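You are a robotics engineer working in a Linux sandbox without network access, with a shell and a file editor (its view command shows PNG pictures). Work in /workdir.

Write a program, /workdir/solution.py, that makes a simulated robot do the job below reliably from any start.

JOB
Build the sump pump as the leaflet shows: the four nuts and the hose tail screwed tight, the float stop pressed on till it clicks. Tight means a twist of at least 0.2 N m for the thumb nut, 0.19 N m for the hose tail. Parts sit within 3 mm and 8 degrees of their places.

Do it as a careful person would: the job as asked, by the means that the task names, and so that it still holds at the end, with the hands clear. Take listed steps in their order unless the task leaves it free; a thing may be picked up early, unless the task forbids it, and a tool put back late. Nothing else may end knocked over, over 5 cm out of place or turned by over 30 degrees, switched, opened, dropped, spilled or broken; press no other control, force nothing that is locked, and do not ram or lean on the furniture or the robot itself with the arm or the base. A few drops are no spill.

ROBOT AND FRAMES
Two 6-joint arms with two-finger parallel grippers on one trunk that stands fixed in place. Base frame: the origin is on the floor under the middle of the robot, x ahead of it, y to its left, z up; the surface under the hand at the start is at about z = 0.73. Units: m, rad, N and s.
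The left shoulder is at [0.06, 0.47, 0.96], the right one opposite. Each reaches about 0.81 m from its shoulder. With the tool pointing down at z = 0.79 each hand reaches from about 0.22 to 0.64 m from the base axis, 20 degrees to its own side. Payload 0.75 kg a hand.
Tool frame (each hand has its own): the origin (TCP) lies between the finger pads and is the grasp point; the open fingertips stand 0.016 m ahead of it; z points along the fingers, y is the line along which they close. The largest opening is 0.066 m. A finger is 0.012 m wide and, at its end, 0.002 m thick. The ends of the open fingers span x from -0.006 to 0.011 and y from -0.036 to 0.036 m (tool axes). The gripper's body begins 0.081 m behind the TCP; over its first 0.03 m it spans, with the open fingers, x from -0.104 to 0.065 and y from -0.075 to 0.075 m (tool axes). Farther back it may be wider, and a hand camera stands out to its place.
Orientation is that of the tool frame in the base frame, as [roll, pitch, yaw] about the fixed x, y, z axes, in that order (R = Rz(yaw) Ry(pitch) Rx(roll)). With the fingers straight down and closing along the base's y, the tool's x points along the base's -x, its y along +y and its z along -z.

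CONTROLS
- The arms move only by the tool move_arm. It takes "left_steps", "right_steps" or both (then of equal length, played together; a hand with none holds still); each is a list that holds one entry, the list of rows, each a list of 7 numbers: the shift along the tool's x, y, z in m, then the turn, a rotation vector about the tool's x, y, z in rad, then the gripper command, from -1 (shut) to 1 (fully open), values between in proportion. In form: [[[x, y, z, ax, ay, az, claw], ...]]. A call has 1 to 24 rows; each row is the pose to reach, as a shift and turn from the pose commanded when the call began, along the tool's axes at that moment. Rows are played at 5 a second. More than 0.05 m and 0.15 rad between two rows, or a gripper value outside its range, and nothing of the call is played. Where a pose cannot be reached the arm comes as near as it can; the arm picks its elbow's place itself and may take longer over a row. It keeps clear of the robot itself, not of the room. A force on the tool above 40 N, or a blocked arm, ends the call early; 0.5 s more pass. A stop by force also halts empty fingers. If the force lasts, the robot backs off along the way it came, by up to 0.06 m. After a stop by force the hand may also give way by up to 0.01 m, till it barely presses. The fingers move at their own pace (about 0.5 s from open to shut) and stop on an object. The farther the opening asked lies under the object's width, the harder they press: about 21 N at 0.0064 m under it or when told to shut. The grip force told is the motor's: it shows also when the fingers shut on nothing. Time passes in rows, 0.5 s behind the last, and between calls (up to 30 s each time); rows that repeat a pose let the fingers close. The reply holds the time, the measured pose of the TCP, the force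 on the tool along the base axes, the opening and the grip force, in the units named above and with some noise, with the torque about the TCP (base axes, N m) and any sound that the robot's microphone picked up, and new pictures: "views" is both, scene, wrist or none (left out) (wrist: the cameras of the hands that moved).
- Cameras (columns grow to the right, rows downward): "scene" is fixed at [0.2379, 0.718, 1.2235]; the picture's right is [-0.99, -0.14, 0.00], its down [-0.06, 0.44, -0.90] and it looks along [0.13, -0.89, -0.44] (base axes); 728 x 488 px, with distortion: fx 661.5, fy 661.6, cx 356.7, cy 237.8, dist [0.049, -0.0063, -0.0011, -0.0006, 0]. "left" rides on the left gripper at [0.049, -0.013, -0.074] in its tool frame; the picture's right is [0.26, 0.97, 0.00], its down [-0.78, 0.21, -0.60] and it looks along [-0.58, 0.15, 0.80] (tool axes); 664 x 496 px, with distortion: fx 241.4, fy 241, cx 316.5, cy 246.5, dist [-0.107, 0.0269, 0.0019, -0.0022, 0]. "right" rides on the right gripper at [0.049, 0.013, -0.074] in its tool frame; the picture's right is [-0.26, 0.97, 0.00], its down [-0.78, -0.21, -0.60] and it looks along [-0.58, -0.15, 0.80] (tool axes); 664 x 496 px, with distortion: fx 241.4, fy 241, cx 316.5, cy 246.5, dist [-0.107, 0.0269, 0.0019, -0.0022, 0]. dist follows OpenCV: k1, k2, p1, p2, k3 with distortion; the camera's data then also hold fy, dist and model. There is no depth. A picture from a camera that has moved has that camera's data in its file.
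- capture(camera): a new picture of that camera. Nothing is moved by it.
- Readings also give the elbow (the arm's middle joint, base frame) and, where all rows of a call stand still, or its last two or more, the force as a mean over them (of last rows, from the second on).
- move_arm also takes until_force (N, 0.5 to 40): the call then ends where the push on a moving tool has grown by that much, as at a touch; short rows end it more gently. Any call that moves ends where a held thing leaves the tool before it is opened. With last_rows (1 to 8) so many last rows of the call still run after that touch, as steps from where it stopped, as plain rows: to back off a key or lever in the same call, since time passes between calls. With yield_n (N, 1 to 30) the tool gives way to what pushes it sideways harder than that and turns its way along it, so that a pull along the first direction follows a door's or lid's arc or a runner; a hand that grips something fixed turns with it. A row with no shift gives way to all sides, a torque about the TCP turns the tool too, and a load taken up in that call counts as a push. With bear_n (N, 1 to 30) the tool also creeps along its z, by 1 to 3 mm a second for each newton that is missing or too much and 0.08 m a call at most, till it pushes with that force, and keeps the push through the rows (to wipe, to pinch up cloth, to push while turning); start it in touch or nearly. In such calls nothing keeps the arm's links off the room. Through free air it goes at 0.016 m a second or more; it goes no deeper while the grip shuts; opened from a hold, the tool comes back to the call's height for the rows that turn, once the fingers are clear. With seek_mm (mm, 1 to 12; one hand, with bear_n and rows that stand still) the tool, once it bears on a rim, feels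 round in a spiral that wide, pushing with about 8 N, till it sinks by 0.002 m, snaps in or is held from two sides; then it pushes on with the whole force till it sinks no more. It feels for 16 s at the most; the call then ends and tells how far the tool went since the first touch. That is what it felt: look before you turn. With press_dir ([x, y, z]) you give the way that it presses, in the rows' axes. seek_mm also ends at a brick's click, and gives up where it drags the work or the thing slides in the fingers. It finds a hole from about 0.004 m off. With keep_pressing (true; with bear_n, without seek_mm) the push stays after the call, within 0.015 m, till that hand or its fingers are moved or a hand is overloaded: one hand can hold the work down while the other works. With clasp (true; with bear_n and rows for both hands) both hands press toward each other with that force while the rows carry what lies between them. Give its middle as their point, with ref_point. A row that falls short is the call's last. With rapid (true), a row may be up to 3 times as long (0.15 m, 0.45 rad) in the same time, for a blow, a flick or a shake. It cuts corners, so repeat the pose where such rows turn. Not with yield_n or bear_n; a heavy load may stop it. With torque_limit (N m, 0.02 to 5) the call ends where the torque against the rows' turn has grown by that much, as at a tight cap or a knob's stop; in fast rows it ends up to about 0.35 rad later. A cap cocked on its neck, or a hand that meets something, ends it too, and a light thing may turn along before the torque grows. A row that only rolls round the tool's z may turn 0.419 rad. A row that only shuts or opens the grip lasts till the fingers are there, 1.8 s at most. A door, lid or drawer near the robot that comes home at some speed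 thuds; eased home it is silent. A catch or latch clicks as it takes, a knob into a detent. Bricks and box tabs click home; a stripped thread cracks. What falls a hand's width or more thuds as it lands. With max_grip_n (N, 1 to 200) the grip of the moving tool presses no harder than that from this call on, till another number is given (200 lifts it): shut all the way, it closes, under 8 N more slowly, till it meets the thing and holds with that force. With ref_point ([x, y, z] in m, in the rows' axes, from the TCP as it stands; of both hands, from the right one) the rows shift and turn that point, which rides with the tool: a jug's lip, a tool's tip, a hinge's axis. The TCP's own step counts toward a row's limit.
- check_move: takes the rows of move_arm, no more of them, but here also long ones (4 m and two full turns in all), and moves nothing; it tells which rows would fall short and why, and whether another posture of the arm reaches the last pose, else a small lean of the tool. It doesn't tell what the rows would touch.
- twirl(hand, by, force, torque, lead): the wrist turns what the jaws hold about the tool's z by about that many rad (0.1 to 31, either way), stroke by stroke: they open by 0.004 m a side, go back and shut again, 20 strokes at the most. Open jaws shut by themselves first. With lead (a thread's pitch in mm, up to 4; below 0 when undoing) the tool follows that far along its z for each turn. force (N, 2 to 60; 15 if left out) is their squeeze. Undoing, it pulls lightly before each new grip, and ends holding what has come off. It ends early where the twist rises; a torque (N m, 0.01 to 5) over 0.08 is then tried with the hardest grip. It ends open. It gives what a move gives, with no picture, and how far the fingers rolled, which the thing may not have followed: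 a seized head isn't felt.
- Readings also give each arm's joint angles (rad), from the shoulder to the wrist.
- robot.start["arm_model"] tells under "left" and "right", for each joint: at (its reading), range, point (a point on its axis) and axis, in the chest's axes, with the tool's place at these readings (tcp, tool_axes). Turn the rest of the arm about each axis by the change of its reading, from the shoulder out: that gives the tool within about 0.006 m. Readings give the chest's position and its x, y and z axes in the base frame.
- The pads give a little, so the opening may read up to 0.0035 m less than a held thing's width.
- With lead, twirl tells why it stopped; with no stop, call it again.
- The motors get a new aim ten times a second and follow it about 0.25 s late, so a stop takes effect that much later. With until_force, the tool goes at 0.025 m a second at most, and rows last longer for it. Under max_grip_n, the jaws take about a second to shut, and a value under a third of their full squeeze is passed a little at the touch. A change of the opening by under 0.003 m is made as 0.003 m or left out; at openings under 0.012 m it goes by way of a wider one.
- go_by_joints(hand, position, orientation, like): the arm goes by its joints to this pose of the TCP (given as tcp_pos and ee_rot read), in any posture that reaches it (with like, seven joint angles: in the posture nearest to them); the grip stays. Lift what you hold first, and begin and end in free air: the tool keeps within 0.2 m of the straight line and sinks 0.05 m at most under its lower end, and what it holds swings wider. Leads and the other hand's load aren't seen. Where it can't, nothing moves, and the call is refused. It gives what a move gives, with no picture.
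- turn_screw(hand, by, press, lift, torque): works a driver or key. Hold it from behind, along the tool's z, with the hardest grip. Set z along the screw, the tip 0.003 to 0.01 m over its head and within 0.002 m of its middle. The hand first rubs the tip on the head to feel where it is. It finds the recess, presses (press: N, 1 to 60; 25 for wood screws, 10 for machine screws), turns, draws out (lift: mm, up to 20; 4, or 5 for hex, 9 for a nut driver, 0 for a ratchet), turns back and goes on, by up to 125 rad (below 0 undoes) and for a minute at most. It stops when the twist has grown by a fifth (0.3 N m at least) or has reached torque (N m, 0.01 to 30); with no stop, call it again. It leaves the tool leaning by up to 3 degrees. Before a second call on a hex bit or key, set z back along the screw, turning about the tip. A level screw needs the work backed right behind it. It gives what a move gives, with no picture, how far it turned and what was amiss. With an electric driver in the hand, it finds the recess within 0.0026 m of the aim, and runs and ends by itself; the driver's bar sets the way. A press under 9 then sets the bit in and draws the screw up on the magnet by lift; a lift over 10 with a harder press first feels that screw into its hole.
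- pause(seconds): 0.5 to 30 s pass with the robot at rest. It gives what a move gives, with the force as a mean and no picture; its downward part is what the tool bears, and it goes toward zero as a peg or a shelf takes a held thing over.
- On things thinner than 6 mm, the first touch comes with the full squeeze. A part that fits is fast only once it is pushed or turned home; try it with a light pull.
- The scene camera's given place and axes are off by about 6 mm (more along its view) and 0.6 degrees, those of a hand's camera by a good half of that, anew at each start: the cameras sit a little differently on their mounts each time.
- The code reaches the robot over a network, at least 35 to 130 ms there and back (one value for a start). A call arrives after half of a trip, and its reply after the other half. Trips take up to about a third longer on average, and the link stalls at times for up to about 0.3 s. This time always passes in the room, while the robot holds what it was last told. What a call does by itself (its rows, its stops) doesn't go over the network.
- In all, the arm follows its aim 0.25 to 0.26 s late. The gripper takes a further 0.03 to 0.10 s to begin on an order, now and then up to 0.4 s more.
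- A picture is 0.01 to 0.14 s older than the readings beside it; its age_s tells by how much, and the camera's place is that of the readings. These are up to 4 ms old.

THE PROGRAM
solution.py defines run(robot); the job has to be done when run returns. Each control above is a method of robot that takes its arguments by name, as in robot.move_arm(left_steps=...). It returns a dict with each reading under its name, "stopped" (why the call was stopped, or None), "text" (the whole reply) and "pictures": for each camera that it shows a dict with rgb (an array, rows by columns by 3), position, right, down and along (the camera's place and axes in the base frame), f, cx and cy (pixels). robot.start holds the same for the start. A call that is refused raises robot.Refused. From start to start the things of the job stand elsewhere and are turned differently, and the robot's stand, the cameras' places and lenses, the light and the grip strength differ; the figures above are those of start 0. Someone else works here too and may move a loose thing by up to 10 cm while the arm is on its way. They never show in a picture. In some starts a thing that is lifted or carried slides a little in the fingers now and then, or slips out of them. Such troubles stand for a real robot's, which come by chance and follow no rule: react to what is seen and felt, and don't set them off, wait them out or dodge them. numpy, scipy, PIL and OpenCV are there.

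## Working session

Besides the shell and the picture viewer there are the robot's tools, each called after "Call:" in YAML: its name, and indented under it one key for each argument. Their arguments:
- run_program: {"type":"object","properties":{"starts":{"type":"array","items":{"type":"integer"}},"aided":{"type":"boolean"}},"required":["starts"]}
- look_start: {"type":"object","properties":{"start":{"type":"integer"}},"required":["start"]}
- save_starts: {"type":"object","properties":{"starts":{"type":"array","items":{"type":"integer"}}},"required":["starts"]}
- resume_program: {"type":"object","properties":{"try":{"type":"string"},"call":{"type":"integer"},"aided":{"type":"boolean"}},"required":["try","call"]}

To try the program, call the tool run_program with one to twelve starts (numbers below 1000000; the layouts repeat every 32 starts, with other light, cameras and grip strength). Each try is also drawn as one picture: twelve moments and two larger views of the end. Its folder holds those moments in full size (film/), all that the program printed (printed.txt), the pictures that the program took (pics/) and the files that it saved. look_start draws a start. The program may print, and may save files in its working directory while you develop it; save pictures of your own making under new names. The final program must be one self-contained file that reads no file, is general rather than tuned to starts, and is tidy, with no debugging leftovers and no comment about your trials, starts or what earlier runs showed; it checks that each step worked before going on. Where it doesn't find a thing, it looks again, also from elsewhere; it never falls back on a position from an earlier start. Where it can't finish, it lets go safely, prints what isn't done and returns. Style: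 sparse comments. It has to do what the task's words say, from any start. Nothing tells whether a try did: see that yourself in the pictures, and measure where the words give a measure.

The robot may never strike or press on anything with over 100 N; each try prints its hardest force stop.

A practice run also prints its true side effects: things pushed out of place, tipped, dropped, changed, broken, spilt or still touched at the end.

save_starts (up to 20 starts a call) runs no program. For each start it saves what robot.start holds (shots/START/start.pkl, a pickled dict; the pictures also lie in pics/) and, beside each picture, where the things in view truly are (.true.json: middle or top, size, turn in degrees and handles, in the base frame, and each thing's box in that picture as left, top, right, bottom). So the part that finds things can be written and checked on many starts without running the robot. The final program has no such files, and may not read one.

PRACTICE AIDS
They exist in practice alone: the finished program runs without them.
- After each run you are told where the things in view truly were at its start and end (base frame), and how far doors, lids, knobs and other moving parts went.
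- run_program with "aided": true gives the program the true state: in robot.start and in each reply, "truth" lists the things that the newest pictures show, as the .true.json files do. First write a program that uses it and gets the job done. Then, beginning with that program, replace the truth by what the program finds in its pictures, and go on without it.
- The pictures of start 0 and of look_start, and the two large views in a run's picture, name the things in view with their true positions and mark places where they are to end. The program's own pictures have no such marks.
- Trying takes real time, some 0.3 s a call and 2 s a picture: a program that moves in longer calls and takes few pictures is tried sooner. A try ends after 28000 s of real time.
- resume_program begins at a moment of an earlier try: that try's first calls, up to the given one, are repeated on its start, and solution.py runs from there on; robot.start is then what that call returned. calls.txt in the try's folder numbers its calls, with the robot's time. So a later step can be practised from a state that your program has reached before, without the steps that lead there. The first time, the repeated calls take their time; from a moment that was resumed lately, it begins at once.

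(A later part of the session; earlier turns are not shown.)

```bash
cd /workdir && cat src/e_hand.py src/f_parts.py src/d_kin.py
```

```text
# ---------------------------------------------------------------- the hand

OPEN = 0.0661
TIP = np.array([2.7, 0, 16.2]) * MM
PITCH = np.array([0, 1, 1, 0, 1, 0], bool)
# Cross-sections of a finger: z, x from, x to, y from, y to (mm, y counted from the pad).
FINGER = np.array([(16.2, -2.3, 7.7, 0, 1.8), (-25, -15.7, 16.4, 3.5, 18.5), (-38, -22, 19, 4.5, 23),
                   (-50, -28, 29, 5, 24), (-62, -29, 30, 6, 25), (-72, -22, 23, 7, 25)])


def finger_corners(section, width, side):
    z, x0, x1, y0, y1 = section
    return np.array([(x, side * (width / MM / 2 + y), z) for x, y in ((x0, y0), (x1, y0), (x1, y1), (x0, y1))]) * MM


def finger_edges(width):
    shape = Shape()
    for side in (1, -1):
        tip, root = (finger_corners(s, width, side) / MM for s in FINGER[:2])
        shape.line(tip[0], tip[1]).line(tip[0], root[0]).line(tip[2], root[2])
    return shape


def finger_section(z):
    return [np.interp(-z, -FINGER[:, 0], v) for v in FINGER.T]


def finger_depth(view, tool, width):
    """For each pixel the depth at which it meets a finger, rather too near than too far."""
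    depth, slices = np.full(view.free.shape, 9.0, np.float32), []
    levels = np.r_[np.linspace(16.2, -25, 10), -31, -38, -44, -50, -56, -62, -72]
    for side, pair in itertools.product((1, -1), zip(levels, levels[1:])):
        P = np.vstack([finger_corners(finger_section(z), width, side) for z in pair])
        P = P[:, None, None] + np.linspace(0, 1, 4)[:, None] * (P[None, :, None] - P[:, None, None])
        Q = apply(inv(view.T) @ tool, P.reshape(-1, 3))
        slices.append((Q[:, 2].min(), cv2.convexHull(np.round(np.clip(view.lens(Q), -2000, 2000)).astype(np.int32))))
    for near, hull in sorted(slices, key=lambda s: -s[0]):
        cv2.fillConvexPoly(depth, hull, near)
    depth[-45:] = 0
    return cv2.erode(depth, np.ones((5, 5), np.uint8)).astype(np.float16)


@functools.cache
def hand_balls(millimetres):
    """Balls that cover the hand at an opening."""
    balls = []
    for z, side in itertools.product((16.2, 12, 8, 3, -2, -8, -15, -23, -31, -39, -48, -58, -70), (1, -1)):
        c = finger_corners(finger_section(z), millimetres * MM, side)
        for a, b in zip(c, np.roll(c, 1, 0)):
            n = int(norm(b - a) / (0.004 + (16 - z) * 8e-5)) + 1
            balls += [(*(a + (b - a) * k / n) / MM, 0) for k in range(n)]
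    balls += [(x, y, -95, 15) for x in (-11, 11) for y in range(-64, 65, 16)]
    balls += [(0, 0, z, 33) for z in range(-115, -230, -20)]
    balls += [(x, y, -84, 14) for x in (32, 52) for y in (-13, 13)]
    balls += [(x, y, z, 18) for x, z in ((-50, -122), (-72, -118), (-92, -104), (-95, -125)) for y in (-14, 14)]
    return np.array(balls) * MM


def upward(T):
    return T[:3, 2] if T[2, 2] > 0.9 else Z


class Arm:
    """One arm. Poses are true poses: joint offsets and the camera's mount are corrected, friction is led."""

    def __init__(self, robot, name):
        self.robot, self.name = robot, name
        start, side = robot.start, 1 if name == 'left' else -1
        self.shoulder = np.array(start['chest position']) + (0.06, 0.47 * side, 0)
        self.signs = np.array([-side, 1, 1, -side, 1, -side])
        self.offsets = np.zeros(6)
        # Where each joint rests beside its command after a move backward and after a move forward.
        self.lag = np.array([[6, 33, 17, 3, 3, 6], [-6, 8, 1, -3, -1, -6]]) * 1e-3
        self.way = np.ones(6, int)
        self.opening, self.load, self.heard, self.wood = OPEN, None, '', None
        self.read(start)
        self.command, self.synced = self.T, False
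        self.mount = inv(self.T) @ View(start['pictures'][name]).T

    @property
    def q(self):
        return self.reading + self.offsets

    @property
    def T(self):
        return links(self.shoulder, self.q)[0]

    def read(self, reply):
        q = np.array(reply[self.name + '_joint angles'])[[0, 1, 3, 4, 5, 6]] * self.signs
        T = links(self.shoulder, q)[0]
        R = Rotation.from_euler('xyz', reply[self.name + '_ee_rot']).as_matrix()
        weight = np.array([6.0] * 3 + [1.2] * 3)
        J = jacobian(self.shoulder, q, T[:3, 3]) * weight[:, None]
        error = np.r_[reply[self.name + '_tcp_pos'] - T[:3, 3], rotvec(R @ T[:3, :3].T)] * weight
        self.reading = self.aim = q + np.linalg.solve(J.T @ J + np.eye(6), J.T @ error)
        self.width, self.moment = reply[self.name + '_grip_width'], np.array(reply[self.name + '_moment'])
        self.heard += str(reply.get('heard', ''))
        self.reply = reply  #D

    def sync(self):
        """Make the commanded pose known by naming it outright."""
        T = links(self.shoulder, np.clip(self.reading - self.lag.mean(0), LOW, HIGH - 0.01))[0]
        self.read(self.robot.go_by_joints(hand=self.name, position=T[:3, 3].tolist(),
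                                          orientation=Rotation.from_matrix(T[:3, :3]).as_euler('xyz').tolist()))
        self.command, self.synced = T, True

    def send(self, poses, openings, **options):
        rows = [[*gap(self.command, T).tolist(), float(2 * w / OPEN - 1)] for T, w in zip(poses, openings)]
        reply = self.robot.move_arm(**{self.name + '_steps': [rows]}, **options)
        self.read(reply)
        self.command, self.opening = poses[-1], openings[-1]
        note(self, reply)  #D
        if reply['stopped'] or 'out of reach' in reply['text']:
            self.command, self.synced = links(self.shoulder, self.reading)[0], False
            raise Trouble(f"the {self.name} arm: {reply['stopped'] or 'out of reach'}")

    def play(self, path, opening=None, touching=False, **options):
        """Move through joint angles, with one opening or one for each. In free air the friction is learnt anew."""
        if np.isnan(path).any():
            raise Trouble(f'the {self.name} arm cannot reach a pose')
        aim, poses, openings, moving = self.aim, [self.command], [], np.zeros(6, bool)
        for q, width in zip(np.asarray(path) - self.offsets,
                            np.broadcast_to(self.opening if opening is None else opening, len(path))):
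            far = abs(q - aim) > 0.0012
            self.way, aim, moving = np.where(far, q > aim, self.way), np.where(far, q, aim), moving | far
            order = q - np.where(moving | touching & PITCH, self.lag[self.way, range(6)], self.lag.mean(0))
            order[1:3] = min(order[1], HIGH[1] - 0.003), max(order[2], CRANK + 0.15)
            last, x = poses[-1], gap(poses[-1], links(self.shoulder, order)[0])
            n = int(max(norm(x[:3]) / 0.048, norm(x[3:]) / 0.145) / (3 if options.get('rapid') else 1)) + 1
            poses += [last @ step(x * k / n) for k in range(1, n + 1)]
            openings += [min(width, OPEN)] * n
        for k in range(0, len(openings), 24):
            self.send(poses[k + 1:k + 25], openings[k:k + 24], **options)
        if touching:
            self.aim = np.where(moving | PITCH, aim, self.aim)
        elif self.synced:
            error = np.clip(self.reading - q, -0.02, 0.02) * moving
            self.lag[self.way, range(6)] += 0.35 * error
            self.lag[1 - self.way, range(6)] += 0.15 * error

    def clasp(self, opening, **options):
        """Move only the fingers."""
        aim = self.aim
        self.send([self.command] * 2, [min(opening, OPEN)] * 2, **options)
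        self.aim = aim

    def line(self, T, pace):
        start = self.T
        x = gap(start, T)
        n = int(max(norm(x[:3]) / pace, norm(x[3:]) / (4 * pace))) + 1
        return solve(self.shoulder, np.array([start @ step(x * k / n) for k in range(1, n + 1)]))

    def go(self, T, pace=0.02, **options):
        self.play(self.line(T, pace), **options)

    def rise(self, height, pace=0.007):
        """Go straight up, as far as the arm reaches."""
        path = self.line(lifted(self.T, height), pace)
        path = path[np.cumprod(path[:, 2] > CRANK + 0.16) > 0]
        if len(path):
            self.play(path)

    def height(self, goal):
        """How far the load is above a pose."""
        return (self.T @ self.load.held - goal)[:3, 3] @ upward(goal)

    def over(self, goal, height):
        """The tool's pose that holds the load so far above a pose."""
        return shift(upward(goal) * height) @ goal @ inv(self.load.held)

    def settle(self, T, point=TIP, within=0.0005, tries=3, pace=0.006):
        """Go to a pose and correct until a point of the hand is there."""
        for _ in range(tries):
            self.go(T, pace)
            if norm((apply(self.T, point) - apply(T, point)) * (1, 1, 0.4)) < within:
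                break

    def balls(self):
        """Balls that cover the hand and what it holds."""
        if self.load:
            return np.vstack([hand_balls(int(self.width / MM)), skin_balls(self.load.kind.shape, self.load.held)])
        return hand_balls(round(self.opening / MM))

    def route(self, goal, things, margin=0.015):
        """A way for the joints that keeps the hand off the things, over higher and higher detours."""
        balls, ends = self.balls(), (self.q, goal)

        def room(q):
            return clearance(moved(links(self.shoulder, q)[0], balls), things, margin)

        def raised(q, height):
            T = lifted(links(self.shoulder, q)[0], height)
            inward = unit((self.shoulder - T[:3, 3]) * (1, 1, 0))
            for back in np.arange(0, 0.2, 0.005):
                if strain(self.shoulder, shift(inward * back) @ T) < np.inf:
                    return solve(self.shoulder, shift(inward * back) @ T)
            return q

        spots = [(links(self.shoulder, q)[0][:3, 3], room(q) - 0.003) for q in ends]
        top = max(p[2] for p, _ in spots)
        best = (-np.inf, None)
        for height in (None, 0, 0.02, 0.05, 0.08, 0.12, 0.17):
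            stops = [] if height is None else [raised(q, top + height - p[2]) for q, (p, _) in zip(ends, spots)]
            stops, path = [ends[0], *stops, ends[1]], []
            for a, b in zip(stops, stops[1:]):
                x = gap(links(self.shoulder, a)[0], links(self.shoulder, b)[0])
                n = int(max(norm(x[:3]) / 0.012, abs(b - a).max() / 0.06)) + 1
                path += [a + (b - a) * k / n for k in range(1, n + 1)]
            worst = 0
            for q in path:
                p = links(self.shoulder, q)[0][:3, 3]
                need = min(margin, *(gap0 + 0.15 * norm(p - p0) for p0, gap0 in spots))
                worst = min(worst, room(q) - need)
                if worst < best[0]:
                    break
            best = max(best, (worst, path), key=lambda b: b[0])
            if worst == 0:
                break
        if best[0] < -0.01:
            raise Trouble(f'the {self.name} arm finds no free way')
        return best[1]

    def travel(self, T, things, opening=None):
        goal = solve(self.shoulder, T)
        if np.isnan(goal).any():
            raise Trouble(f'the {self.name} arm cannot reach a pose')
        if not self.synced:
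            self.sync()
        self.opening = max(self.opening, opening or 0)
        path = self.route(goal, things)
        n = len(path)
        self.play([path[k] for k in range(n) if k < 1 or k >= n - 2 or (n - k) % 2 == 0] + path[-1:], opening)

    def viewpoint(self, point, things, distance, along=-Z, spins=range(0, 360, 20)):
        """The handiest tool pose that shows a point above the fingers from about this direction, or None."""
        ray = self.mount[:3, :3] @ unit([0, -0.5, 1])
        out = unit((point - self.shoulder) * (1, 1, 0))
        q0, options = self.q, []
        for lean, spin in itertools.product((0, 0.15, 0.3, 0.5, 0.75, 1.1), spins):
            v = unit(along + lean * out)
            R = rot(v * spin * DEG) @ rot(swing(-Z, v)) @ rot(Z * heading(out)) @ DOWN @ rot(swing(ray, Z))
            T = pose(R, point - v * distance - R @ self.mount[:3, 3])
            if strain(self.shoulder, T) < np.inf:
                q = solve(self.shoulder, T)
                options.append((5 * lean + 0.3 * abs(q - q0).max() + 0.3 * abs(q[3]), T))
        for _, T in sorted(options, key=lambda o: o[0]):
            if clearance(moved(T, self.balls()), things) > 0.015:
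                return T

    def picture(self):
        view = View(self.robot.capture(camera=self.name)['pictures'][self.name], self.T @ self.mount)
        view.arm, view.reading, view.width = self, self.reading, self.width
        view.free = finger_depth(view, self.T, self.width)
        return view

    def find_fingers(self, view):
        """Correct the camera's mount by where the fingertips show."""
        bare = copy.copy(view)
        bare.T, bare.free = self.mount, np.full_like(view.free, 9)
        shape, sigma = finger_edges(view.width), [0.005] * 3 + [0.004] * 3
        best = max((fit([bare], shape, shift(d), sigma, (12, 8, 5, 3, 2, 1, 1), np.eye(4))
                    for d in np.vstack([np.zeros(3), np.eye(3), -np.eye(3)]) * 0.005), key=lambda f: f.score)
        if best.score > 0.7:
            self.mount = inv(best.T) @ self.mount
        return best.score > 0.7


# ---------------------------------------------------------------- the pump's parts

TABLE, BOARD, PLATE = 0.730, 0.742, 0.754
BOARD_HALF = np.array([0.16, 0.4])
STUDS = [(47, 47), (-47, 47), (-47, -47), (47, -47)]
ROD, OUTLET = (-98, 0), (88, 0)
TILTS = (0, 5, -5, 12, -12, 24, -24, 36, -36, 48, -48, 60, -60, 75, -75, 90, -90, 110, -110, 135, -135)


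def foot_shape():
    s = Shape().block((-5, 0), (120, 68), -12, 0).frame((-5, 0), (119.4, 67.4), -0.8, 0.5)
    s.frame((0, -56), (30.2, 6.1), 0.1).frame((90, -34), (18.1, 6.1), 0.1)
    s.tube(24.6, 0, 17.2, 4.4).ring(24.6, 17.2).ring(4.4, 17.2)
    for at in STUDS:
        s.drum(7.8, 0, 17.2, at=at).drum(2.7, 17.2, 59.5, at=at, ends=(0, 0)).ring(2, 60.7, at)
    s.drum(9, 0, 7, at=ROD).drum(4, 7, 82, at=ROD, ends=(0, 0.5)).drum(2.8, 82, 92, at=ROD, ends=(0, 1))
    return s


def add_lugs(s, radius, height, bore, half, rib):
    for at in STUDS:
        yaw = heading(at)
        R = rot(Z * yaw)
        s.drum(radius, 0, height, bore, at, ends=(0.4, 1)).block((R @ (46, 0, 0))[:2], (14, half), 0, rib, yaw)
        for y, (z, w) in itertools.product((half, -half), ((0.5, 0.4), (rib, 1))):
            s.line(R @ (37, y, z), R @ (57, y, z), w)
    return s


def casing_shape():
    s = Shape().tube(36, 0, 23.6, 30).tube(36, 0, 19.1, 24.8).tube(36, 0, 3, 14.8).wall(36, 0, 23.6).ring(36, 1, w=0.4)
    s.ring(36, 23.6).ring(29.9, 23.6).ring(24.8, 19.1).ring(14.8, 3).ring(29.9, 19.1, w=0.4).ring(24.8, 3, w=0.4)
    s.tube(18, 0, 33, 10.3, OUTLET).wall(18, 0, 33, OUTLET).drum(15.8, 33, 43.7, 10.3, OUTLET, ends=(0, 1))
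    s.block((53, 0), (19, 11.8), 0, 15.3)
    for y, z in itertools.product((11.8, -11.8), (1, 15.3)):
        s.line((36, y, z), (72, y, z), 0.5)
    return add_lugs(s, 8.9, 23.9, 3.4, 4, 20.9)


def motor_shape():
    s = Shape().drum(35.8, 0, 6, ends=(0.4, 0.7)).drum(28.9, 6, 62, ends=(1, 0)).drum(28.9, 62, 73.6, ends=(1, 0.7))
    return add_lugs(s.tube(25, 0, 77.9).ring(25, 77.9, w=0.7).ring(9, 78), 10.8, 5.8, 3.5, 8.2, 5.8)


def grip(width, z, at=(0, 0), azimuth=0, cost=0.0):
    """Where the fingertips take a part: they close along its y, turned by the azimuth (mm, degrees)."""
    return pose(rot(Z * azimuth * DEG), np.array([*at, z]) * MM), width * MM, cost


class Kind:
    """A sort of part. Its origin is the middle of its underside; a round one may be turned about its z at will."""

    def __init__(self, name, paint, shape, grips, round=True, number=1, rack=None, two_way=False):
        self.name, self.paint, self.shape, self.round, self.number = name, paint, shape, round, number
        low, high = shape.bounds()
        self.height, self.radius = high[2], abs(np.r_[low[:2], high[:2]]).max()
        shape.middle = Z * self.height / 2
        self.grips, self.rack, self.two_way = grips, rack, two_way
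        self.racked = rack and Group([(shape, np.eye(4)), (rack[1], np.eye(4))])

    def shown(self, held):
        """The share of its edges that the hand's camera sees in front of the fingers; 0 if it is too near."""
        eye = apply(inv(held), (0.049, 0, -0.074))
        P, _, weight = self.shape.outline(eye, 0.006)
        x, y, z = (apply(held, P) - (0.049, 0, -0.074)).T
        seen = (x > -0.46 * z) & (x < 0.15 * z) & (abs(y) < 1.1 * z) & ~self.shape.hides(eye, P)
        return weight @ seen / weight.sum() * (self.shape.distance(eye[None])[0] > 0.035)

    def grasps(self):
        """Poses of the tool on the part, each with the width between the fingers and a cost."""
        grasps = []
        for (G, width, cost), tilt in itertools.product(self.grips, TILTS if self.round else TILTS[:11]):
            deeper = np.interp(abs(tilt), (48, 75), (0, 0.003))
            tool = G @ pose(rot(Y * tilt * DEG) @ DOWN) @ shift(Z * deeper - TIP)
            shown = 1 if self.round else self.shown(inv(tool))
            balls = moved(tool, hand_balls(round(width / MM) + 2))
            if shown > 0.15 and clearance(balls, [(self.shape, np.eye(4))]) > 0:
                grasps.append((tool, width, cost + abs(tilt) / 40 + 2 * max(0, 1 - shown / 0.3)))
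        return grasps


class Part:
    """held: its pose in a hand; place: its pose on the foot, once fitted; unsure: it has to be looked at again."""

    def __init__(self, kind, T):
        self.kind, self.T, self.shape = kind, T, kind.shape
        self.arm = self.held = self.place = None
        self.unsure = self.lost = False
        self.score = self.width = self.relays = 0

    @property
    def body(self):
        return self.kind.shape, self.T

    @property
    def middle(self):
        return apply(self.T, self.kind.shape.middle)


FOOT = Kind('pump foot', GREY, foot_shape(), [grip(49.2, 7, azimuth=a) for a in range(0, 360, 30)], round=False)
SHAFT = Kind('ceramic shaft', GREY | WOOD | GLARE, Shape().drum(4, 0, 74, ends=(0.5, 0.5)), [grip(8, 52)], two_way=True,
             rack=(0.0002, Shape().drum(10.7, 0, 11.3, ends=(0.5, 0.5))))
SCREEN = Kind('inlet screen', GREY, Shape().drum(28.9, 0, 17, 27.1, ends=(0.5, 1)), [grip(57.8, 7)], two_way=True)
BUSH = Kind('thrust bush', YELLOW | GLARE, Shape().drum(8.4, 0, 9, 5.2, ends=(0.5, 1)), [grip(16.8, 3.5)], two_way=True)
CASING = Kind('pump casing', BLUE, casing_shape(),
              [grip(8, 10, np.multiply(at, 0.7), heading(at) / DEG) for at in STUDS]
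              + [grip(11.2, 11, at, a + flip, 0.2) for at, a in (((0, 30.4), 0), ((0, -30.4), 0), ((-30.4, 0), 90))
                 for flip in (0, 180)]
              + [grip(17.8, 13, at, heading(at) / DEG + a, 0.2) for at in STUDS for a in (0, 25, -25, 50, -50)]
              + [grip(36, 22, OUTLET, a, 0.4) for a in (0, 30, -30, 60, -60)], round=False)
IMPELLER = Kind('impeller', GREY, Shape().tube(21.9, 0, 9).ring(21.9, 1.5).drum(12.4, 14.4, 42.3, ends=(1, 0.7))
                .tube(11.15, 0, 44, 4.2).ring(11.15, 44, w=0.7).ring(4.2, 44),
                [grip(24.8, 28), grip(24.8, 35, cost=0.3)])
SEAL = Kind('casing seal', RED, Shape().tube(29.3, 1.6, 3.4, 24.5).tube(27.8, 0, 5, 26)
            .ring(26.9, 2.5, cord=2.65).ring(26.9, 2.5, cord=-2.65), [grip(5, 1, (0, 27)), grip(5, 1, (0, -27))], two_way=True,
            rack=(0.010, Shape().block((0, 17), (28, 5), -10, 0).block((0, -17), (28, 5), -10, 0)))
MOTOR = Kind('pump motor', DARK, motor_shape(), [grip(57.8, 48, azimuth=a) for a in range(0, 360, 15)], round=False)
WASHER = Kind('stud washer', GREY, Shape().tube(8.9, 0, 2, 3.5).ring(8.9, 2).ring(3.55, 2).ring(8.9, 0, w=0.3),
              [grip(17.8, -3), grip(17.8, 0.3, cost=0.5)], number=4, two_way=True, rack=(0.008, Shape().tube(5.5, -8, 0).tube(2.7, 0, 4)))
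NUT = Kind('thumb nut', YELLOW | GLARE, Shape().drum(12.75, 4, 14, 3.2, ends=(0.7, 1)).drum(7, 0, 4, 3.2, ends=(1, 0)), [grip(25.5, 7)], number=4)
VALVE = Kind('check valve', RED, Shape().tube(9.7, 0, 3).ring(9.7, 2.7).drum(4.8, 3, 33.8, ends=(0.3, 0.7)),
             [grip(9.6, 26)])
TAIL = Kind('hose tail', GREY, Shape().drum(20.6, 0, 16.6, ends=(0.7, 1)).tube(10.5, 16.6, 22).ring(10.5, 16.6, w=0.4)
            .tube(11.25, 22, 48, 7.8).wall(12.1, 22, 44, w=0.6).ring(11.25, 48).ring(7.8, 48),
            [grip(41, 7), grip(22.6, 30, cost=0.5)])
FLOAT = Kind('switch float', YELLOW, Shape().drum(21, 4.5, 31, ends=(0.7, 0.7)).tube(16, 0, 36.2, 4.6)
             .ring(16, 36.2).ring(6.35, 36.2).ring(16, 0).ring(6.35, 0),
             [grip(42, 17), grip(42, 26, cost=0.3)])
STOP = Kind('float stop', GREEN, Shape().drum(8.9, 0, 13.6, ends=(0.7, 0.5)).tube(7, 0, 15.8).ring(7, 15.8, w=0.7).ring(3.3, 0),
            [grip(17.8, 6)])


# ---------------------------------------------------------------- kinematics

UPPER, CRANK, FORE, HAND = 0.30585, 0.19596, 0.3, 0.1997
LOW = np.array([-2.98, -1.74, CRANK + 0.27, -2.98, 0.25, -2.98])
HIGH = np.array([2.98, 1.2217, 3.03, 2.98, 2.12, 2.98])
SPARE = np.array([0.05, 0.02, 0.13, 0.1, 0.05, 0.1])
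DOWN = np.diag([-1.0, 1, -1])


def links(shoulder, q):
    """The tool's pose, and a point on each joint's axis with that axis."""
    R0 = rot(Z * q[0])
    R2 = R0 @ rot(Y * (q[1] + q[2]))
    R3 = R2 @ rot(Z * q[3])
    R5 = R3 @ rot(Y * q[4]) @ rot(Z * q[5])
    elbow = shoulder + UPPER * R0 @ [np.sin(q[1] + CRANK), 0, np.cos(q[1] + CRANK)]
    wrist = elbow + FORE * R2[:, 2]
    points = np.array([shoulder, shoulder, elbow, wrist, wrist, wrist])
    axes = np.array([Z, R0[:, 1], R0[:, 1], R2[:, 2], R3[:, 1], R5[:, 2]])
    return pose(R5, wrist + HAND * R5[:, 2]), points, axes


def jacobian(shoulder, q, point):
    _, points, axes = links(shoulder, q)
    return np.c_[np.cross(axes, point - points), axes].T


def solve(shoulder, T):
    """The joint angles for tool poses, elbow up; NaN where the arm is too short."""
    x, y, z = np.moveaxis(T[..., :3, 3] - HAND * T[..., :3, 2] - shoulder, -1, 0)
    c = (x * x + y * y + z * z - UPPER ** 2 - FORE ** 2) / (2 * UPPER * FORE)
    yaw, bend = np.arctan2(y, x), np.arccos(np.where(abs(c) < 1, c, np.nan))
    lean = np.arctan2(np.hypot(x, y), z) - np.arctan2(FORE * np.sin(bend), UPPER + FORE * c)
    cy, sy, cp, sp = np.cos(yaw), np.sin(yaw), np.cos(lean + bend), np.sin(lean + bend)
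    forearm = np.stack([cy * cp, sy * cp, -sp, -sy, cy, 0 * c, cy * sp, sy * sp, cp], -1)
    M = forearm.reshape(*np.shape(c), 3, 3) @ T[..., :3, :3]
    return np.stack([yaw, lean - CRANK, bend + CRANK, np.arctan2(M[..., 1, 2], M[..., 0, 2]),
                     np.arccos(np.clip(M[..., 2, 2], -1, 1)), np.arctan2(M[..., 2, 1], -M[..., 2, 0])], -1)


def strain(shoulder, T, spare=0):
    """How awkward tool poses are; infinite near a joint's limit, a straight elbow or a straight wrist."""
    q = solve(shoulder, T)
    inside = ((q > LOW + spare * SPARE) & (q < HIGH - spare * SPARE)).all(-1)
    _, _, elbow, twist, wrist, roll = np.moveaxis(abs(q), -1, 0)
    cost = 2 * np.maximum(0, 0.8 - elbow) + 0.15 * twist + np.maximum(0, 0.5 - wrist)
    return np.where(inside, cost + 0.05 * roll + 0.4 * np.maximum(0, roll - 2.2), np.inf)
```

```bash
cd /workdir && cat dev/full.py dev/hooks.py dev/sum.py dev/ed.py; cat solution.py; grep -h -E "^.{0,20}(grip|DRAW|at )" runs/040_start{4,13,14,18}/log.txt | cut -c1-200; grep PROBE runs/040_start11/log.txt
```

```text
exec(open('/workdir/dev/xarm.py').read())
import traceback
class Abort(BaseException): pass
LIMIT=dict(troubles=6,real=4200,until=None)
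_ck=checkpoint; _N=[0]
def checkpoint(b,tag):
    _ck(b,tag)
    _N[0]+=tag.startswith('trouble')
    if _N[0]>=LIMIT['troubles'] or _time.time()-_T0>LIMIT['real'] or (LIMIT['until'] and tag.startswith(LIMIT['until'])): raise Abort(tag)
_run=run
def guarded(f):
    try: f()
    except Abort as e: log('ABORT',e); print('abort',e)
    except Exception: log(traceback.format_exc()); print(traceback.format_exc()[-300:])
def run(robot): guarded(lambda:_run(devrobot(robot)))
def resumed(path,prep=None):
    def run(robot):
        def f():
            b=restore(robot,glob.glob('/workdir/runs/'+path)[0])
            if prep: prep(b)
            global Fitter; F=Fitter; Fitter=lambda r:b
            try: _run(_ROBOT[0])
            finally: Fitter=F
        guarded(f)
    return run
START=int(os.getcwd().split('start')[-1]) if 'start' in os.getcwd() else -1
def only(pred):
    m=Fitter.mount
    Fitter.mount=lambda s,seat: m(s,seat) if pred(s,seat) else None
def farnut(b,seat):
    d=lambda s:min(norm((b.site(s)[:3,3]-a.shoulder)[:2]) for a in b.arms)
    return seat.kind is NUT and d(seat)==max(d(s) for s in b.seats if s.kind is NUT)
import time as _time
_LOG=[None]; _T0=_time.time()
def _fmt(x): return (np.array2string(x,precision=1,suppress_small=True,max_line_width=300,separator=',').replace(' ','') if isinstance(x,np.ndarray) else f'{x:.2f}' if isinstance(x,float) else str(x))
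_ROBOT=[None]
def log(*a):
    r=_ROBOT[0]
    if r is None:
        if VERBOSE[0]: print(*map(_fmt,a))
        return
    if _LOG[0] is None: _LOG[0]=open('log.txt','w')
    print(f'[{r.calls}]',*map(_fmt,a),file=_LOG[0],flush=True)
VERBOSE=[True]
def note(arm,reply):
    ex=[l for l in reply['text'].split('\n') if not l.startswith(('left_','right_','chest','t:','left joints','right joints','left:','right:','stops so far')) and l.strip()]
    if ex or reply['stopped']: log('   !!',arm.name,'; '.join(ex)[:230])
def devrobot(robot):
    r=Rec(robot); _ROBOT[0]=r; return r
_SH=[0]
def shot(view,part,found,others=()):
    if _ROBOT[0] is None: return
    os.makedirs('fits',exist_ok=True); _SH[0]+=1
    try: Image.fromarray(overlay(view,[(part.shape,found.T)],s=330,pad=25,others=others,gain=1.5)).save(f"fits/{_ROBOT[0].calls:04d}_{_SH[0]:03d}_{part.kind.name.split()[-1]}.jpg",quality=88)
    except Exception as e: log('shot failed',e)
def show(part,m):
    def st(s): return '-' if s is None else f"{s.arm.name} {s.cost:.1f} at {_fmt(s.T[:3,3]*1e3)} grasp {angle((inv(s.T)@s.tool)[:3,2],-Z)/DEG:.0f} lean {angle(s.tool[:3,2],-Z)/DEG:.0f} w {s.width*1e3:.0f}"
    log('PLAN',part.kind.name,None if m is None else f"{m.cost:.1f} {'direct' if m.direct else 'relay'} take {st(m.take)} put {st(m.put)}")
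KINDS={k.name:k for k in list(globals().values()) if isinstance(k,Kind)}
_SHARED={**{'S'+n:k.shape for n,k in KINDS.items()},**{'R'+n:k.racked for n,k in KINDS.items() if k.rack},**{'K'+n:k for n,k in KINDS.items()}}
_IDS={id(v):k for k,v in _SHARED.items()}
class _P(pickle.Pickler):
    def persistent_id(s,o):
        if id(o) in _IDS: return _IDS[id(o)]
        if isinstance(o,Rec): return 'robot'
        if isinstance(o,View): return 'view'
        if isinstance(o,type) and o.__name__ in globals() and globals()[o.__name__] is o and o.__module__ not in('builtins',) and not o.__module__.startswith(('numpy','scipy')): return 'C'+o.__name__
def checkpoint(b,tag):
    r=_ROBOT[0]
    if r is None: return
    log('checkpoint',tag,'call',r.calls,'t',b.arms[0].reply['t'] if b.arms[0].reply['t']>b.arms[1].reply['t'] else b.arms[1].reply['t'],'real',int(_time.time()-_T0),'cpu',int(_time.process_time()))
    st={k:v for k,v in b.__dict__.items() if k!='troubles'}
    with open(f'ck_{tag}.pkl','wb') as f: _P(f).dump((r.calls,st))
    pickle.dump(TRUTH,open('truth.pkl','wb'))
def thaw(path,r=None,cls=None):
    class U(pickle.Unpickler):
        def persistent_load(s,p): return r if p=='robot' else None if p=='view' else _SHARED[p] if p in _SHARED else globals()[p[1:]]
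    calls,st=U(open(path,'rb')).load(); cls=cls or Fitter; b=cls.__new__(cls); b.__dict__.update(st); b.troubles=(Trouble,)
    if r: r.calls=calls; b.troubles=(Trouble,r.Refused)
    return b
def restore(robot,path): return thaw(path,devrobot(robot))
TRUTH=[]
def truly(kind,T):
    r=_ROBOT[0]
    if r is None or not r.truth: return ''
    lo,hi=kind.shape.bounds(); m=apply(T,(lo+hi)/2); c=[t for t in (r.truth if kind is None else r.known.values()) if t['name']==('stop' if kind is STOP and t['name']=='stop' else kind.name)]
    c=[t for t in r.truth if t['name'] in (kind.name,'stop'*(kind is STOP))] or c
    if not c: return ''
    t=min(c,key=lambda t:norm(m-t['centre'])); d=(m-t['centre'])*1e3
    return f"| err {d[0]:.1f},{d[1]:.1f},{d[2]:.1f} tilt {angle(T[:3,2],Z)/DEG:.1f}/{t['tilt']}"+('' if kind.round else f" yaw {heading(T[:3,0])/DEG:.0f}/{t['yaw']}")
PROBE=[()]
def probe(arm,q,half,opening,tight):
    for lim in PROBE[0] if tight else ():
        arm.clasp(opening); arm.play([q+np.r_[np.zeros(5),-half]],touching=True,rapid=True); arm.clasp(0)
        try: arm.play([q+np.r_[np.zeros(5),r] for r in np.linspace(-half,half,7)[1:]],touching=True,torque_limit=lim); hit=False
        except Trouble as e: hit=True
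        log('PROBE',lim,hit,-arm.moment@arm.T[:3,2],'grip',arm.reply[arm.name+'_grip_force'],'roll',(arm.q[5]-q[5]+half)/DEG)
        if not hit: break
import sys,glob,re
for run in sorted(glob.glob(f'/workdir/runs/{sys.argv[1]}*'),key=lambda r:int(r.split('start')[1])):
    out=[]; ev=[]; last=''
    try: L=open(run+'/log.txt').read().split('\n')
    except FileNotFoundError: continue
    for l in L:
        m=re.match(r'\[(\d+)\]\s+(.*)',l)
        if not m: 
            if 'Error' in l: out.append(l[:150])
            continue
        c,t=m.groups()
        if t.startswith('checkpoint') and 'trouble' not in t:
            w=t.split(); last=f'{w[1]}@{c} t{float(w[5]):.0f} real{w[7]} cpu{w[9]}'
            if ev: out.append(f"{w[1]}@{c}:"+','.join(ev))
            ev=[]
        elif t.startswith('TROUBLE'): ev.append(f'T{c}({t[8:70]})')
        elif t.startswith('wiggle'): ev.append('w')
        elif t.startswith('PLAN') and 'relay take -' in t: ev.append('R')
        elif t.startswith('PLAN') and 'None' in t: ev.append('NOPLAN')
        elif t.startswith('TIGHT'): w=t.split(); ev.append(f'{w[3]}/{w[4]}/{float(w[5]):.1f}')
        elif t.startswith('CHECK') and 'False' in t: ev.append('chk')
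        elif t.startswith('inspect failed'): ev.append(f'insp{c}')
        elif t.startswith('!!') and 'heard' not in t: ev.append(f'!{c}')
        elif t.startswith('!!'): ev.append(f"h{c}({t.split('heard')[1][1:14].strip()})")
        elif t.startswith('ABORT'): ev.append('ABORT')
    print(run.split('/')[-1],'last',last,'|',' '.join(out),'|',','.join(ev))
def sub(f,a,b,n=1):
    f='/workdir/src/'+f if not f.startswith('/') else f
    s=open(f).read(); assert a in s,(f,a); assert n!=1 or s.count(a)==1,('ambiguous',f,a); open(f,'w').write(s.replace(a,b))
def between(f,a,b,new):
    f='/workdir/src/'+f; s=open(f).read(); i=s.index(a); j=s.index(b,i) if b else len(s); open(f,'w').write(s[:i]+new+s[j:])
exec(open('/workdir/dev/full.py').read())
LIMIT.update(troubles=4,real=2200)
PROBE[0]=(0.2,0.23,0.26,0.3)
if START in (4,8,5,27,13,18): only(lambda b,s:s.kind in (CASING,VALVE,TAIL,FLOAT,STOP))
else: only(lambda b,s:s.kind in (CASING,MOTOR,WASHER) or farnut(b,s))
[57] found float stop 0.71 [396.3,-312.9,749.8] 0.09 False 
[57] DRAW 0.04 0.01 [-24.,-16.,0.] 0.00
[66] at [0.3,0.3,0.7]
[67] grip 51.70 49.20 32.70
[72] DRAW 0.04 0.01 [-24.,-16.,0.] 0.00
[80] at [0.5,0.6,0.2]
[81] grip 51.70 49.20 33.50
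[85] DRAW 0.04 0.01 [-24.,-16.,0.] 0.00
[93] at [0.,0.7,0.8]
[94] grip 51.30 49.20 32.60
[57] found float stop 0.66 [421.,-532.8,750.2] 0.10 False 
[57] DRAW 0.12 0.00 [-40.,-8.,0.] 16.00
[67] at [0.1,-0.8,0.6]
[68] grip 51.90 49.20 26.50
[72] DRAW 0.11 0.00 [-32.,-16.,0.] 16.00
[79] at [-1.,0.,-0.2]
[80] grip 51.90 49.20 27.00
[84] DRAW 0.11 0.00 [-32.,-16.,0.] 16.00
[89] at [-0.1,0.1,-0.2]
[90] grip 51.70 49.20 27.20
[54] found float stop 0.66 [393.5,-415.1,749.9] 0.07 False 
[54] DRAW 0.12 0.05 [-8.,-24.,0.] 0.00
[63] at [-0.4,-1.3,2.1]
[64] grip 51.80 49.20 28.10
[68] DRAW 0.12 0.04 [-8.,-32.,0.] 0.00
[76] at [-0.1,0.8,-0.4]
[77] grip 51.80 49.20 27.40
[81] DRAW 0.12 0.04 [-8.,-32.,0.] 0.00
[88] at [1.6,-0.5,1.5]
[89] grip 51.80 49.20 28.10
[53] found float stop 0.54 [256.8,-284.7,737.7] 0.15 True 
[53] DRAW 0.02 0.00 [0.,-8.,0.] 0.00
[61] at [-0.8,0.3,-2.2]
[62] grip 51.80 49.20 23.00
[66] DRAW 0.02 0.00 [0.,-8.,0.] 0.00
[73] at [0.5,-0.4,1.8]
[74] grip 51.80 49.20 22.70
[78] DRAW 0.02 0.00 [0.,-8.,0.] 0.00
[86] at [-0.5,-0.4,-0.3]
[87] grip 51.80 49.20 23.40
[399] PROBE 0.20 False -0.00 grip 25.80 roll 34.47
```

```bash
cd /workdir && awk '/WRENCH/{f=1} f' runs/040_start11/log.txt | cut -c1-170 | head -90; ls runs/040_start11; tail -30 runs/040_start11/printed.txt | cut -c1-300
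```

```text
[318] WRENCH left 0.00 -108.29 -48.13
[321]   see pump foot 0.73 522 col 0.85 [-1.1,-0.,0.6] [-0.2,0.1,-0.] | err 0.6,-1.8,0.6 tilt 0.2/0 yaw 70/70.0
[325]   see pump foot 0.73 362 col 0.85 [-0.,-0.,0.1] [-0.,0.1,0.] | err 0.7,-1.8,0.7 tilt 0.3/0 yaw 70/70.0
[329]   stroke 1 0.04 24.70 [-0.8,-0.6,1.] [5.9, -7.5, -0.4]
[330]   stroke 2 0.08 24.50 [-0.3,-0.7,-0.3] [4.1, -5.7, 0.0]
[331]   stroke 3 0.06 24.40 [0.4,-0.1,0.1] [4.5, -7.4, -0.6]
[332]   stroke 4 0.04 24.60 [0.,-0.6,-0.4] [-0.1, -2.7, -0.3]
[333]   stroke 5 0.02 24.80 [1.,0.1,-3.5] [0.9, -1.1, 0.2]
[334]   stroke 6 0.07 24.50 [-0.2,-0.3,-3.7] [0.3, -3.8, -1.5]
[335]   stroke 7 0.04 24.50 [-0.7,-0.8,-4.8] [0.4, -0.9, 0.2]
[336]   stroke 8 0.04 24.80 [0.2,-0.4,-6.] [0.6, -1.4, 0.4]
[337]   stroke 9 0.03 24.70 [0.2,-0.5,-5.8] [-1.8, 1.6, 0.6]
[338]   stroke 10 0.03 24.50 [0.4,-0.2,-3.9] [0.2, -1.0, -0.2]
[339]   stroke 11 0.07 24.50 [1.,-0.2,-2.4] [-2.3, 0.3, -0.4]
[340]   stroke 12 0.06 25.00 [-2.1,-1.2,-2.7] [3.0, -6.5, -0.5]
[343]   see pump foot 0.71 338 col 0.85 [0.4,-0.3,0.] [0.,-0.,-0.4] | err 0.0,-1.5,0.7 tilt 0.3/0 yaw 70/70.0
[347]   stroke 13 0.07 24.50 [0.2,-0.2,1.3] [4.9, -7.2, -0.9]
[348]   stroke 14 0.05 24.20 [1.,0.4,-1.2] [2.8, -3.8, 2.2]
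[349]   stroke 15 0.05 24.80 [1.,0.2,-3.4] [-3.8, 1.3, -0.5]
[350]   stroke 16 0.06 24.60 [1.5,0.4,-0.8] [-1.1, -0.3, -0.1]
[351]   stroke 17 0.08 24.40 [1.8,0.5,-1.6] [-0.7, -2.0, -4.6]
[352]   stroke 18 0.03 24.50 [2.,0.6,-3.9] [1.1, -0.9, -2.9]
[353]   stroke 19 0.05 24.80 [1.4,0.3,-3.3] [-1.6, -0.5, 1.2]
[354]   stroke 20 0.04 24.50 [1.2,0.6,-3.3] [-2.0, 3.5, 0.8]
[355]   stroke 21 0.09 24.50 [-0.8,-0.3,-0.7] [4.5, -7.1, 0.2]
[356]   stroke 22 0.06 24.80 [0.1,0.,-2.7] [3.5, -5.7, 1.4]
[357]   stroke 23 0.06 24.40 [0.5,-0.2,-6.8] [-0.9, 1.7, 1.9]
[358]   stroke 24 0.08 24.20 [0.7,-0.2,-5.8] [-0.6, 1.4, -1.0]
[361]   see pump foot 0.73 284 col 0.85 [0.4,-0.4,0.2] [0.1,-0.,-0.2] | err 0.5,-1.3,0.9 tilt 0.2/0 yaw 70/70.0
[365]   stroke 25 0.04 24.70 [0.,-0.3,0.2] [-2.5, 1.9, 1.2]
[366]   stroke 26 0.04 24.70 [0.3,-0.1,1.5] [2.5, -2.5, 6.3]
[367]   stroke 27 0.05 24.50 [0.3,-0.2,1.7] [2.1, -3.0, 3.1]
[368]   stroke 28 0.03 24.50 [0.2,-0.2,3.2] [0.4, -1.7, 0.6]
[369]   stroke 29 0.07 24.80 [0.1,-0.1,3.1] [1.3, -1.8, -1.1]
[370]   stroke 30 0.09 24.40 [0.6,0.1,6.] [1.4, -3.1, 0.4]
[371]   stroke 31 0.10 24.40 [0.3,0.2,5.3] [0.9, -1.7, -0.1]
[372]   stroke 32 0.07 24.80 [0.6,0.4,3.9] [0.3, -1.7, 2.5]
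[373]   stroke 33 0.06 24.50 [1.3,0.4,5.3] [1.7, -1.2, 0.2]
[374]   stroke 34 0.07 24.20 [0.6,0.5,5.7] [1.9, -1.7, -0.3]
[375]   stroke 35 0.07 24.70 [-0.5,-0.1,5.4] [-0.2, -1.9, 0.4]
[376]   stroke 36 0.07 24.70 [-0.4,0.1,7.1] [2.8, -3.1, 0.2]
[379]   see pump foot 0.56 193 col 0.68 [0.5,-0.5,-0.4] [-0.2,-0.1,0.1] | err 1.0,-1.0,0.5 tilt 0.4/0 yaw 70/70.0
[383]   stroke 37 0.20 24.40 [1.5,0.3,-2.5] [-1.9, 0.6, -1.1]
[387]   stroke 38 0.27 24.80 [-1.1,-0.9,-3.8] [2.7, -4.2, -0.1]
[391]   stroke 39 0.30 24.60 [3.5,0.7,-4.9] [-4.2, 3.2, -6.3]
[395]   stroke 40 0.05 0.00 [-0.9,-3.2,-8.2] [2.6, -3.1, 0.0]
[399] PROBE 0.20 False -0.00 grip 25.80 roll 34.47
[403]   see pump foot 0.70 565 col 0.86 [-0.3,-0.,-0.2] [0.2,-0.,0.] | err 0.0,-1.3,0.4 tilt 0.2/0 yaw 70/70.0
[403]   see thumb nut 0.84 95 col 0.63 [0.1,-0.,-0.1] [-0.,-0.2,0.] | err 118.0,389.6,68.5 tilt 0.3/90
[403]   see thumb nut 0.84 95 col 0.63 [0.,0.,-5.] [-0.,-0.1,0.] | err 117.9,389.6,68.7 tilt 0.2/90
[403] TIGHT thumb nut 3 40 -0.05
[403] checkpoint 14nut call 403 t 611.80 real 1196 cpu 38
[403] checkpoint 15valve call 403 t 611.80 real 1196 cpu 38
[403] checkpoint 16tail call 403 t 611.80 real 1196 cpu 38
[403] checkpoint 17float call 403 t 611.80 real 1196 cpu 38
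[403] checkpoint 18stop call 403 t 611.80 real 1196 cpu 38
calls.txt
ck_00shaft.pkl
ck_01screen.pkl
ck_02bush.pkl
ck_03casing.pkl
ck_04impeller.pkl
ck_05seal.pkl
ck_06motor.pkl
ck_07washer.pkl
ck_08washer.pkl
ck_09washer.pkl
ck_10washer.pkl
ck_11nut.pkl
ck_12nut.pkl
ck_13nut.pkl
ck_14nut.pkl
ck_15valve.pkl
ck_16tail.pkl
ck_17float.pkl
ck_18stop.pkl
ck_near.pkl
ck_survey.pkl
film
film.png
fits
log.pkl
log.txt
pics
printed.txt
solution.py
truth.pkl
The pump is built.
```

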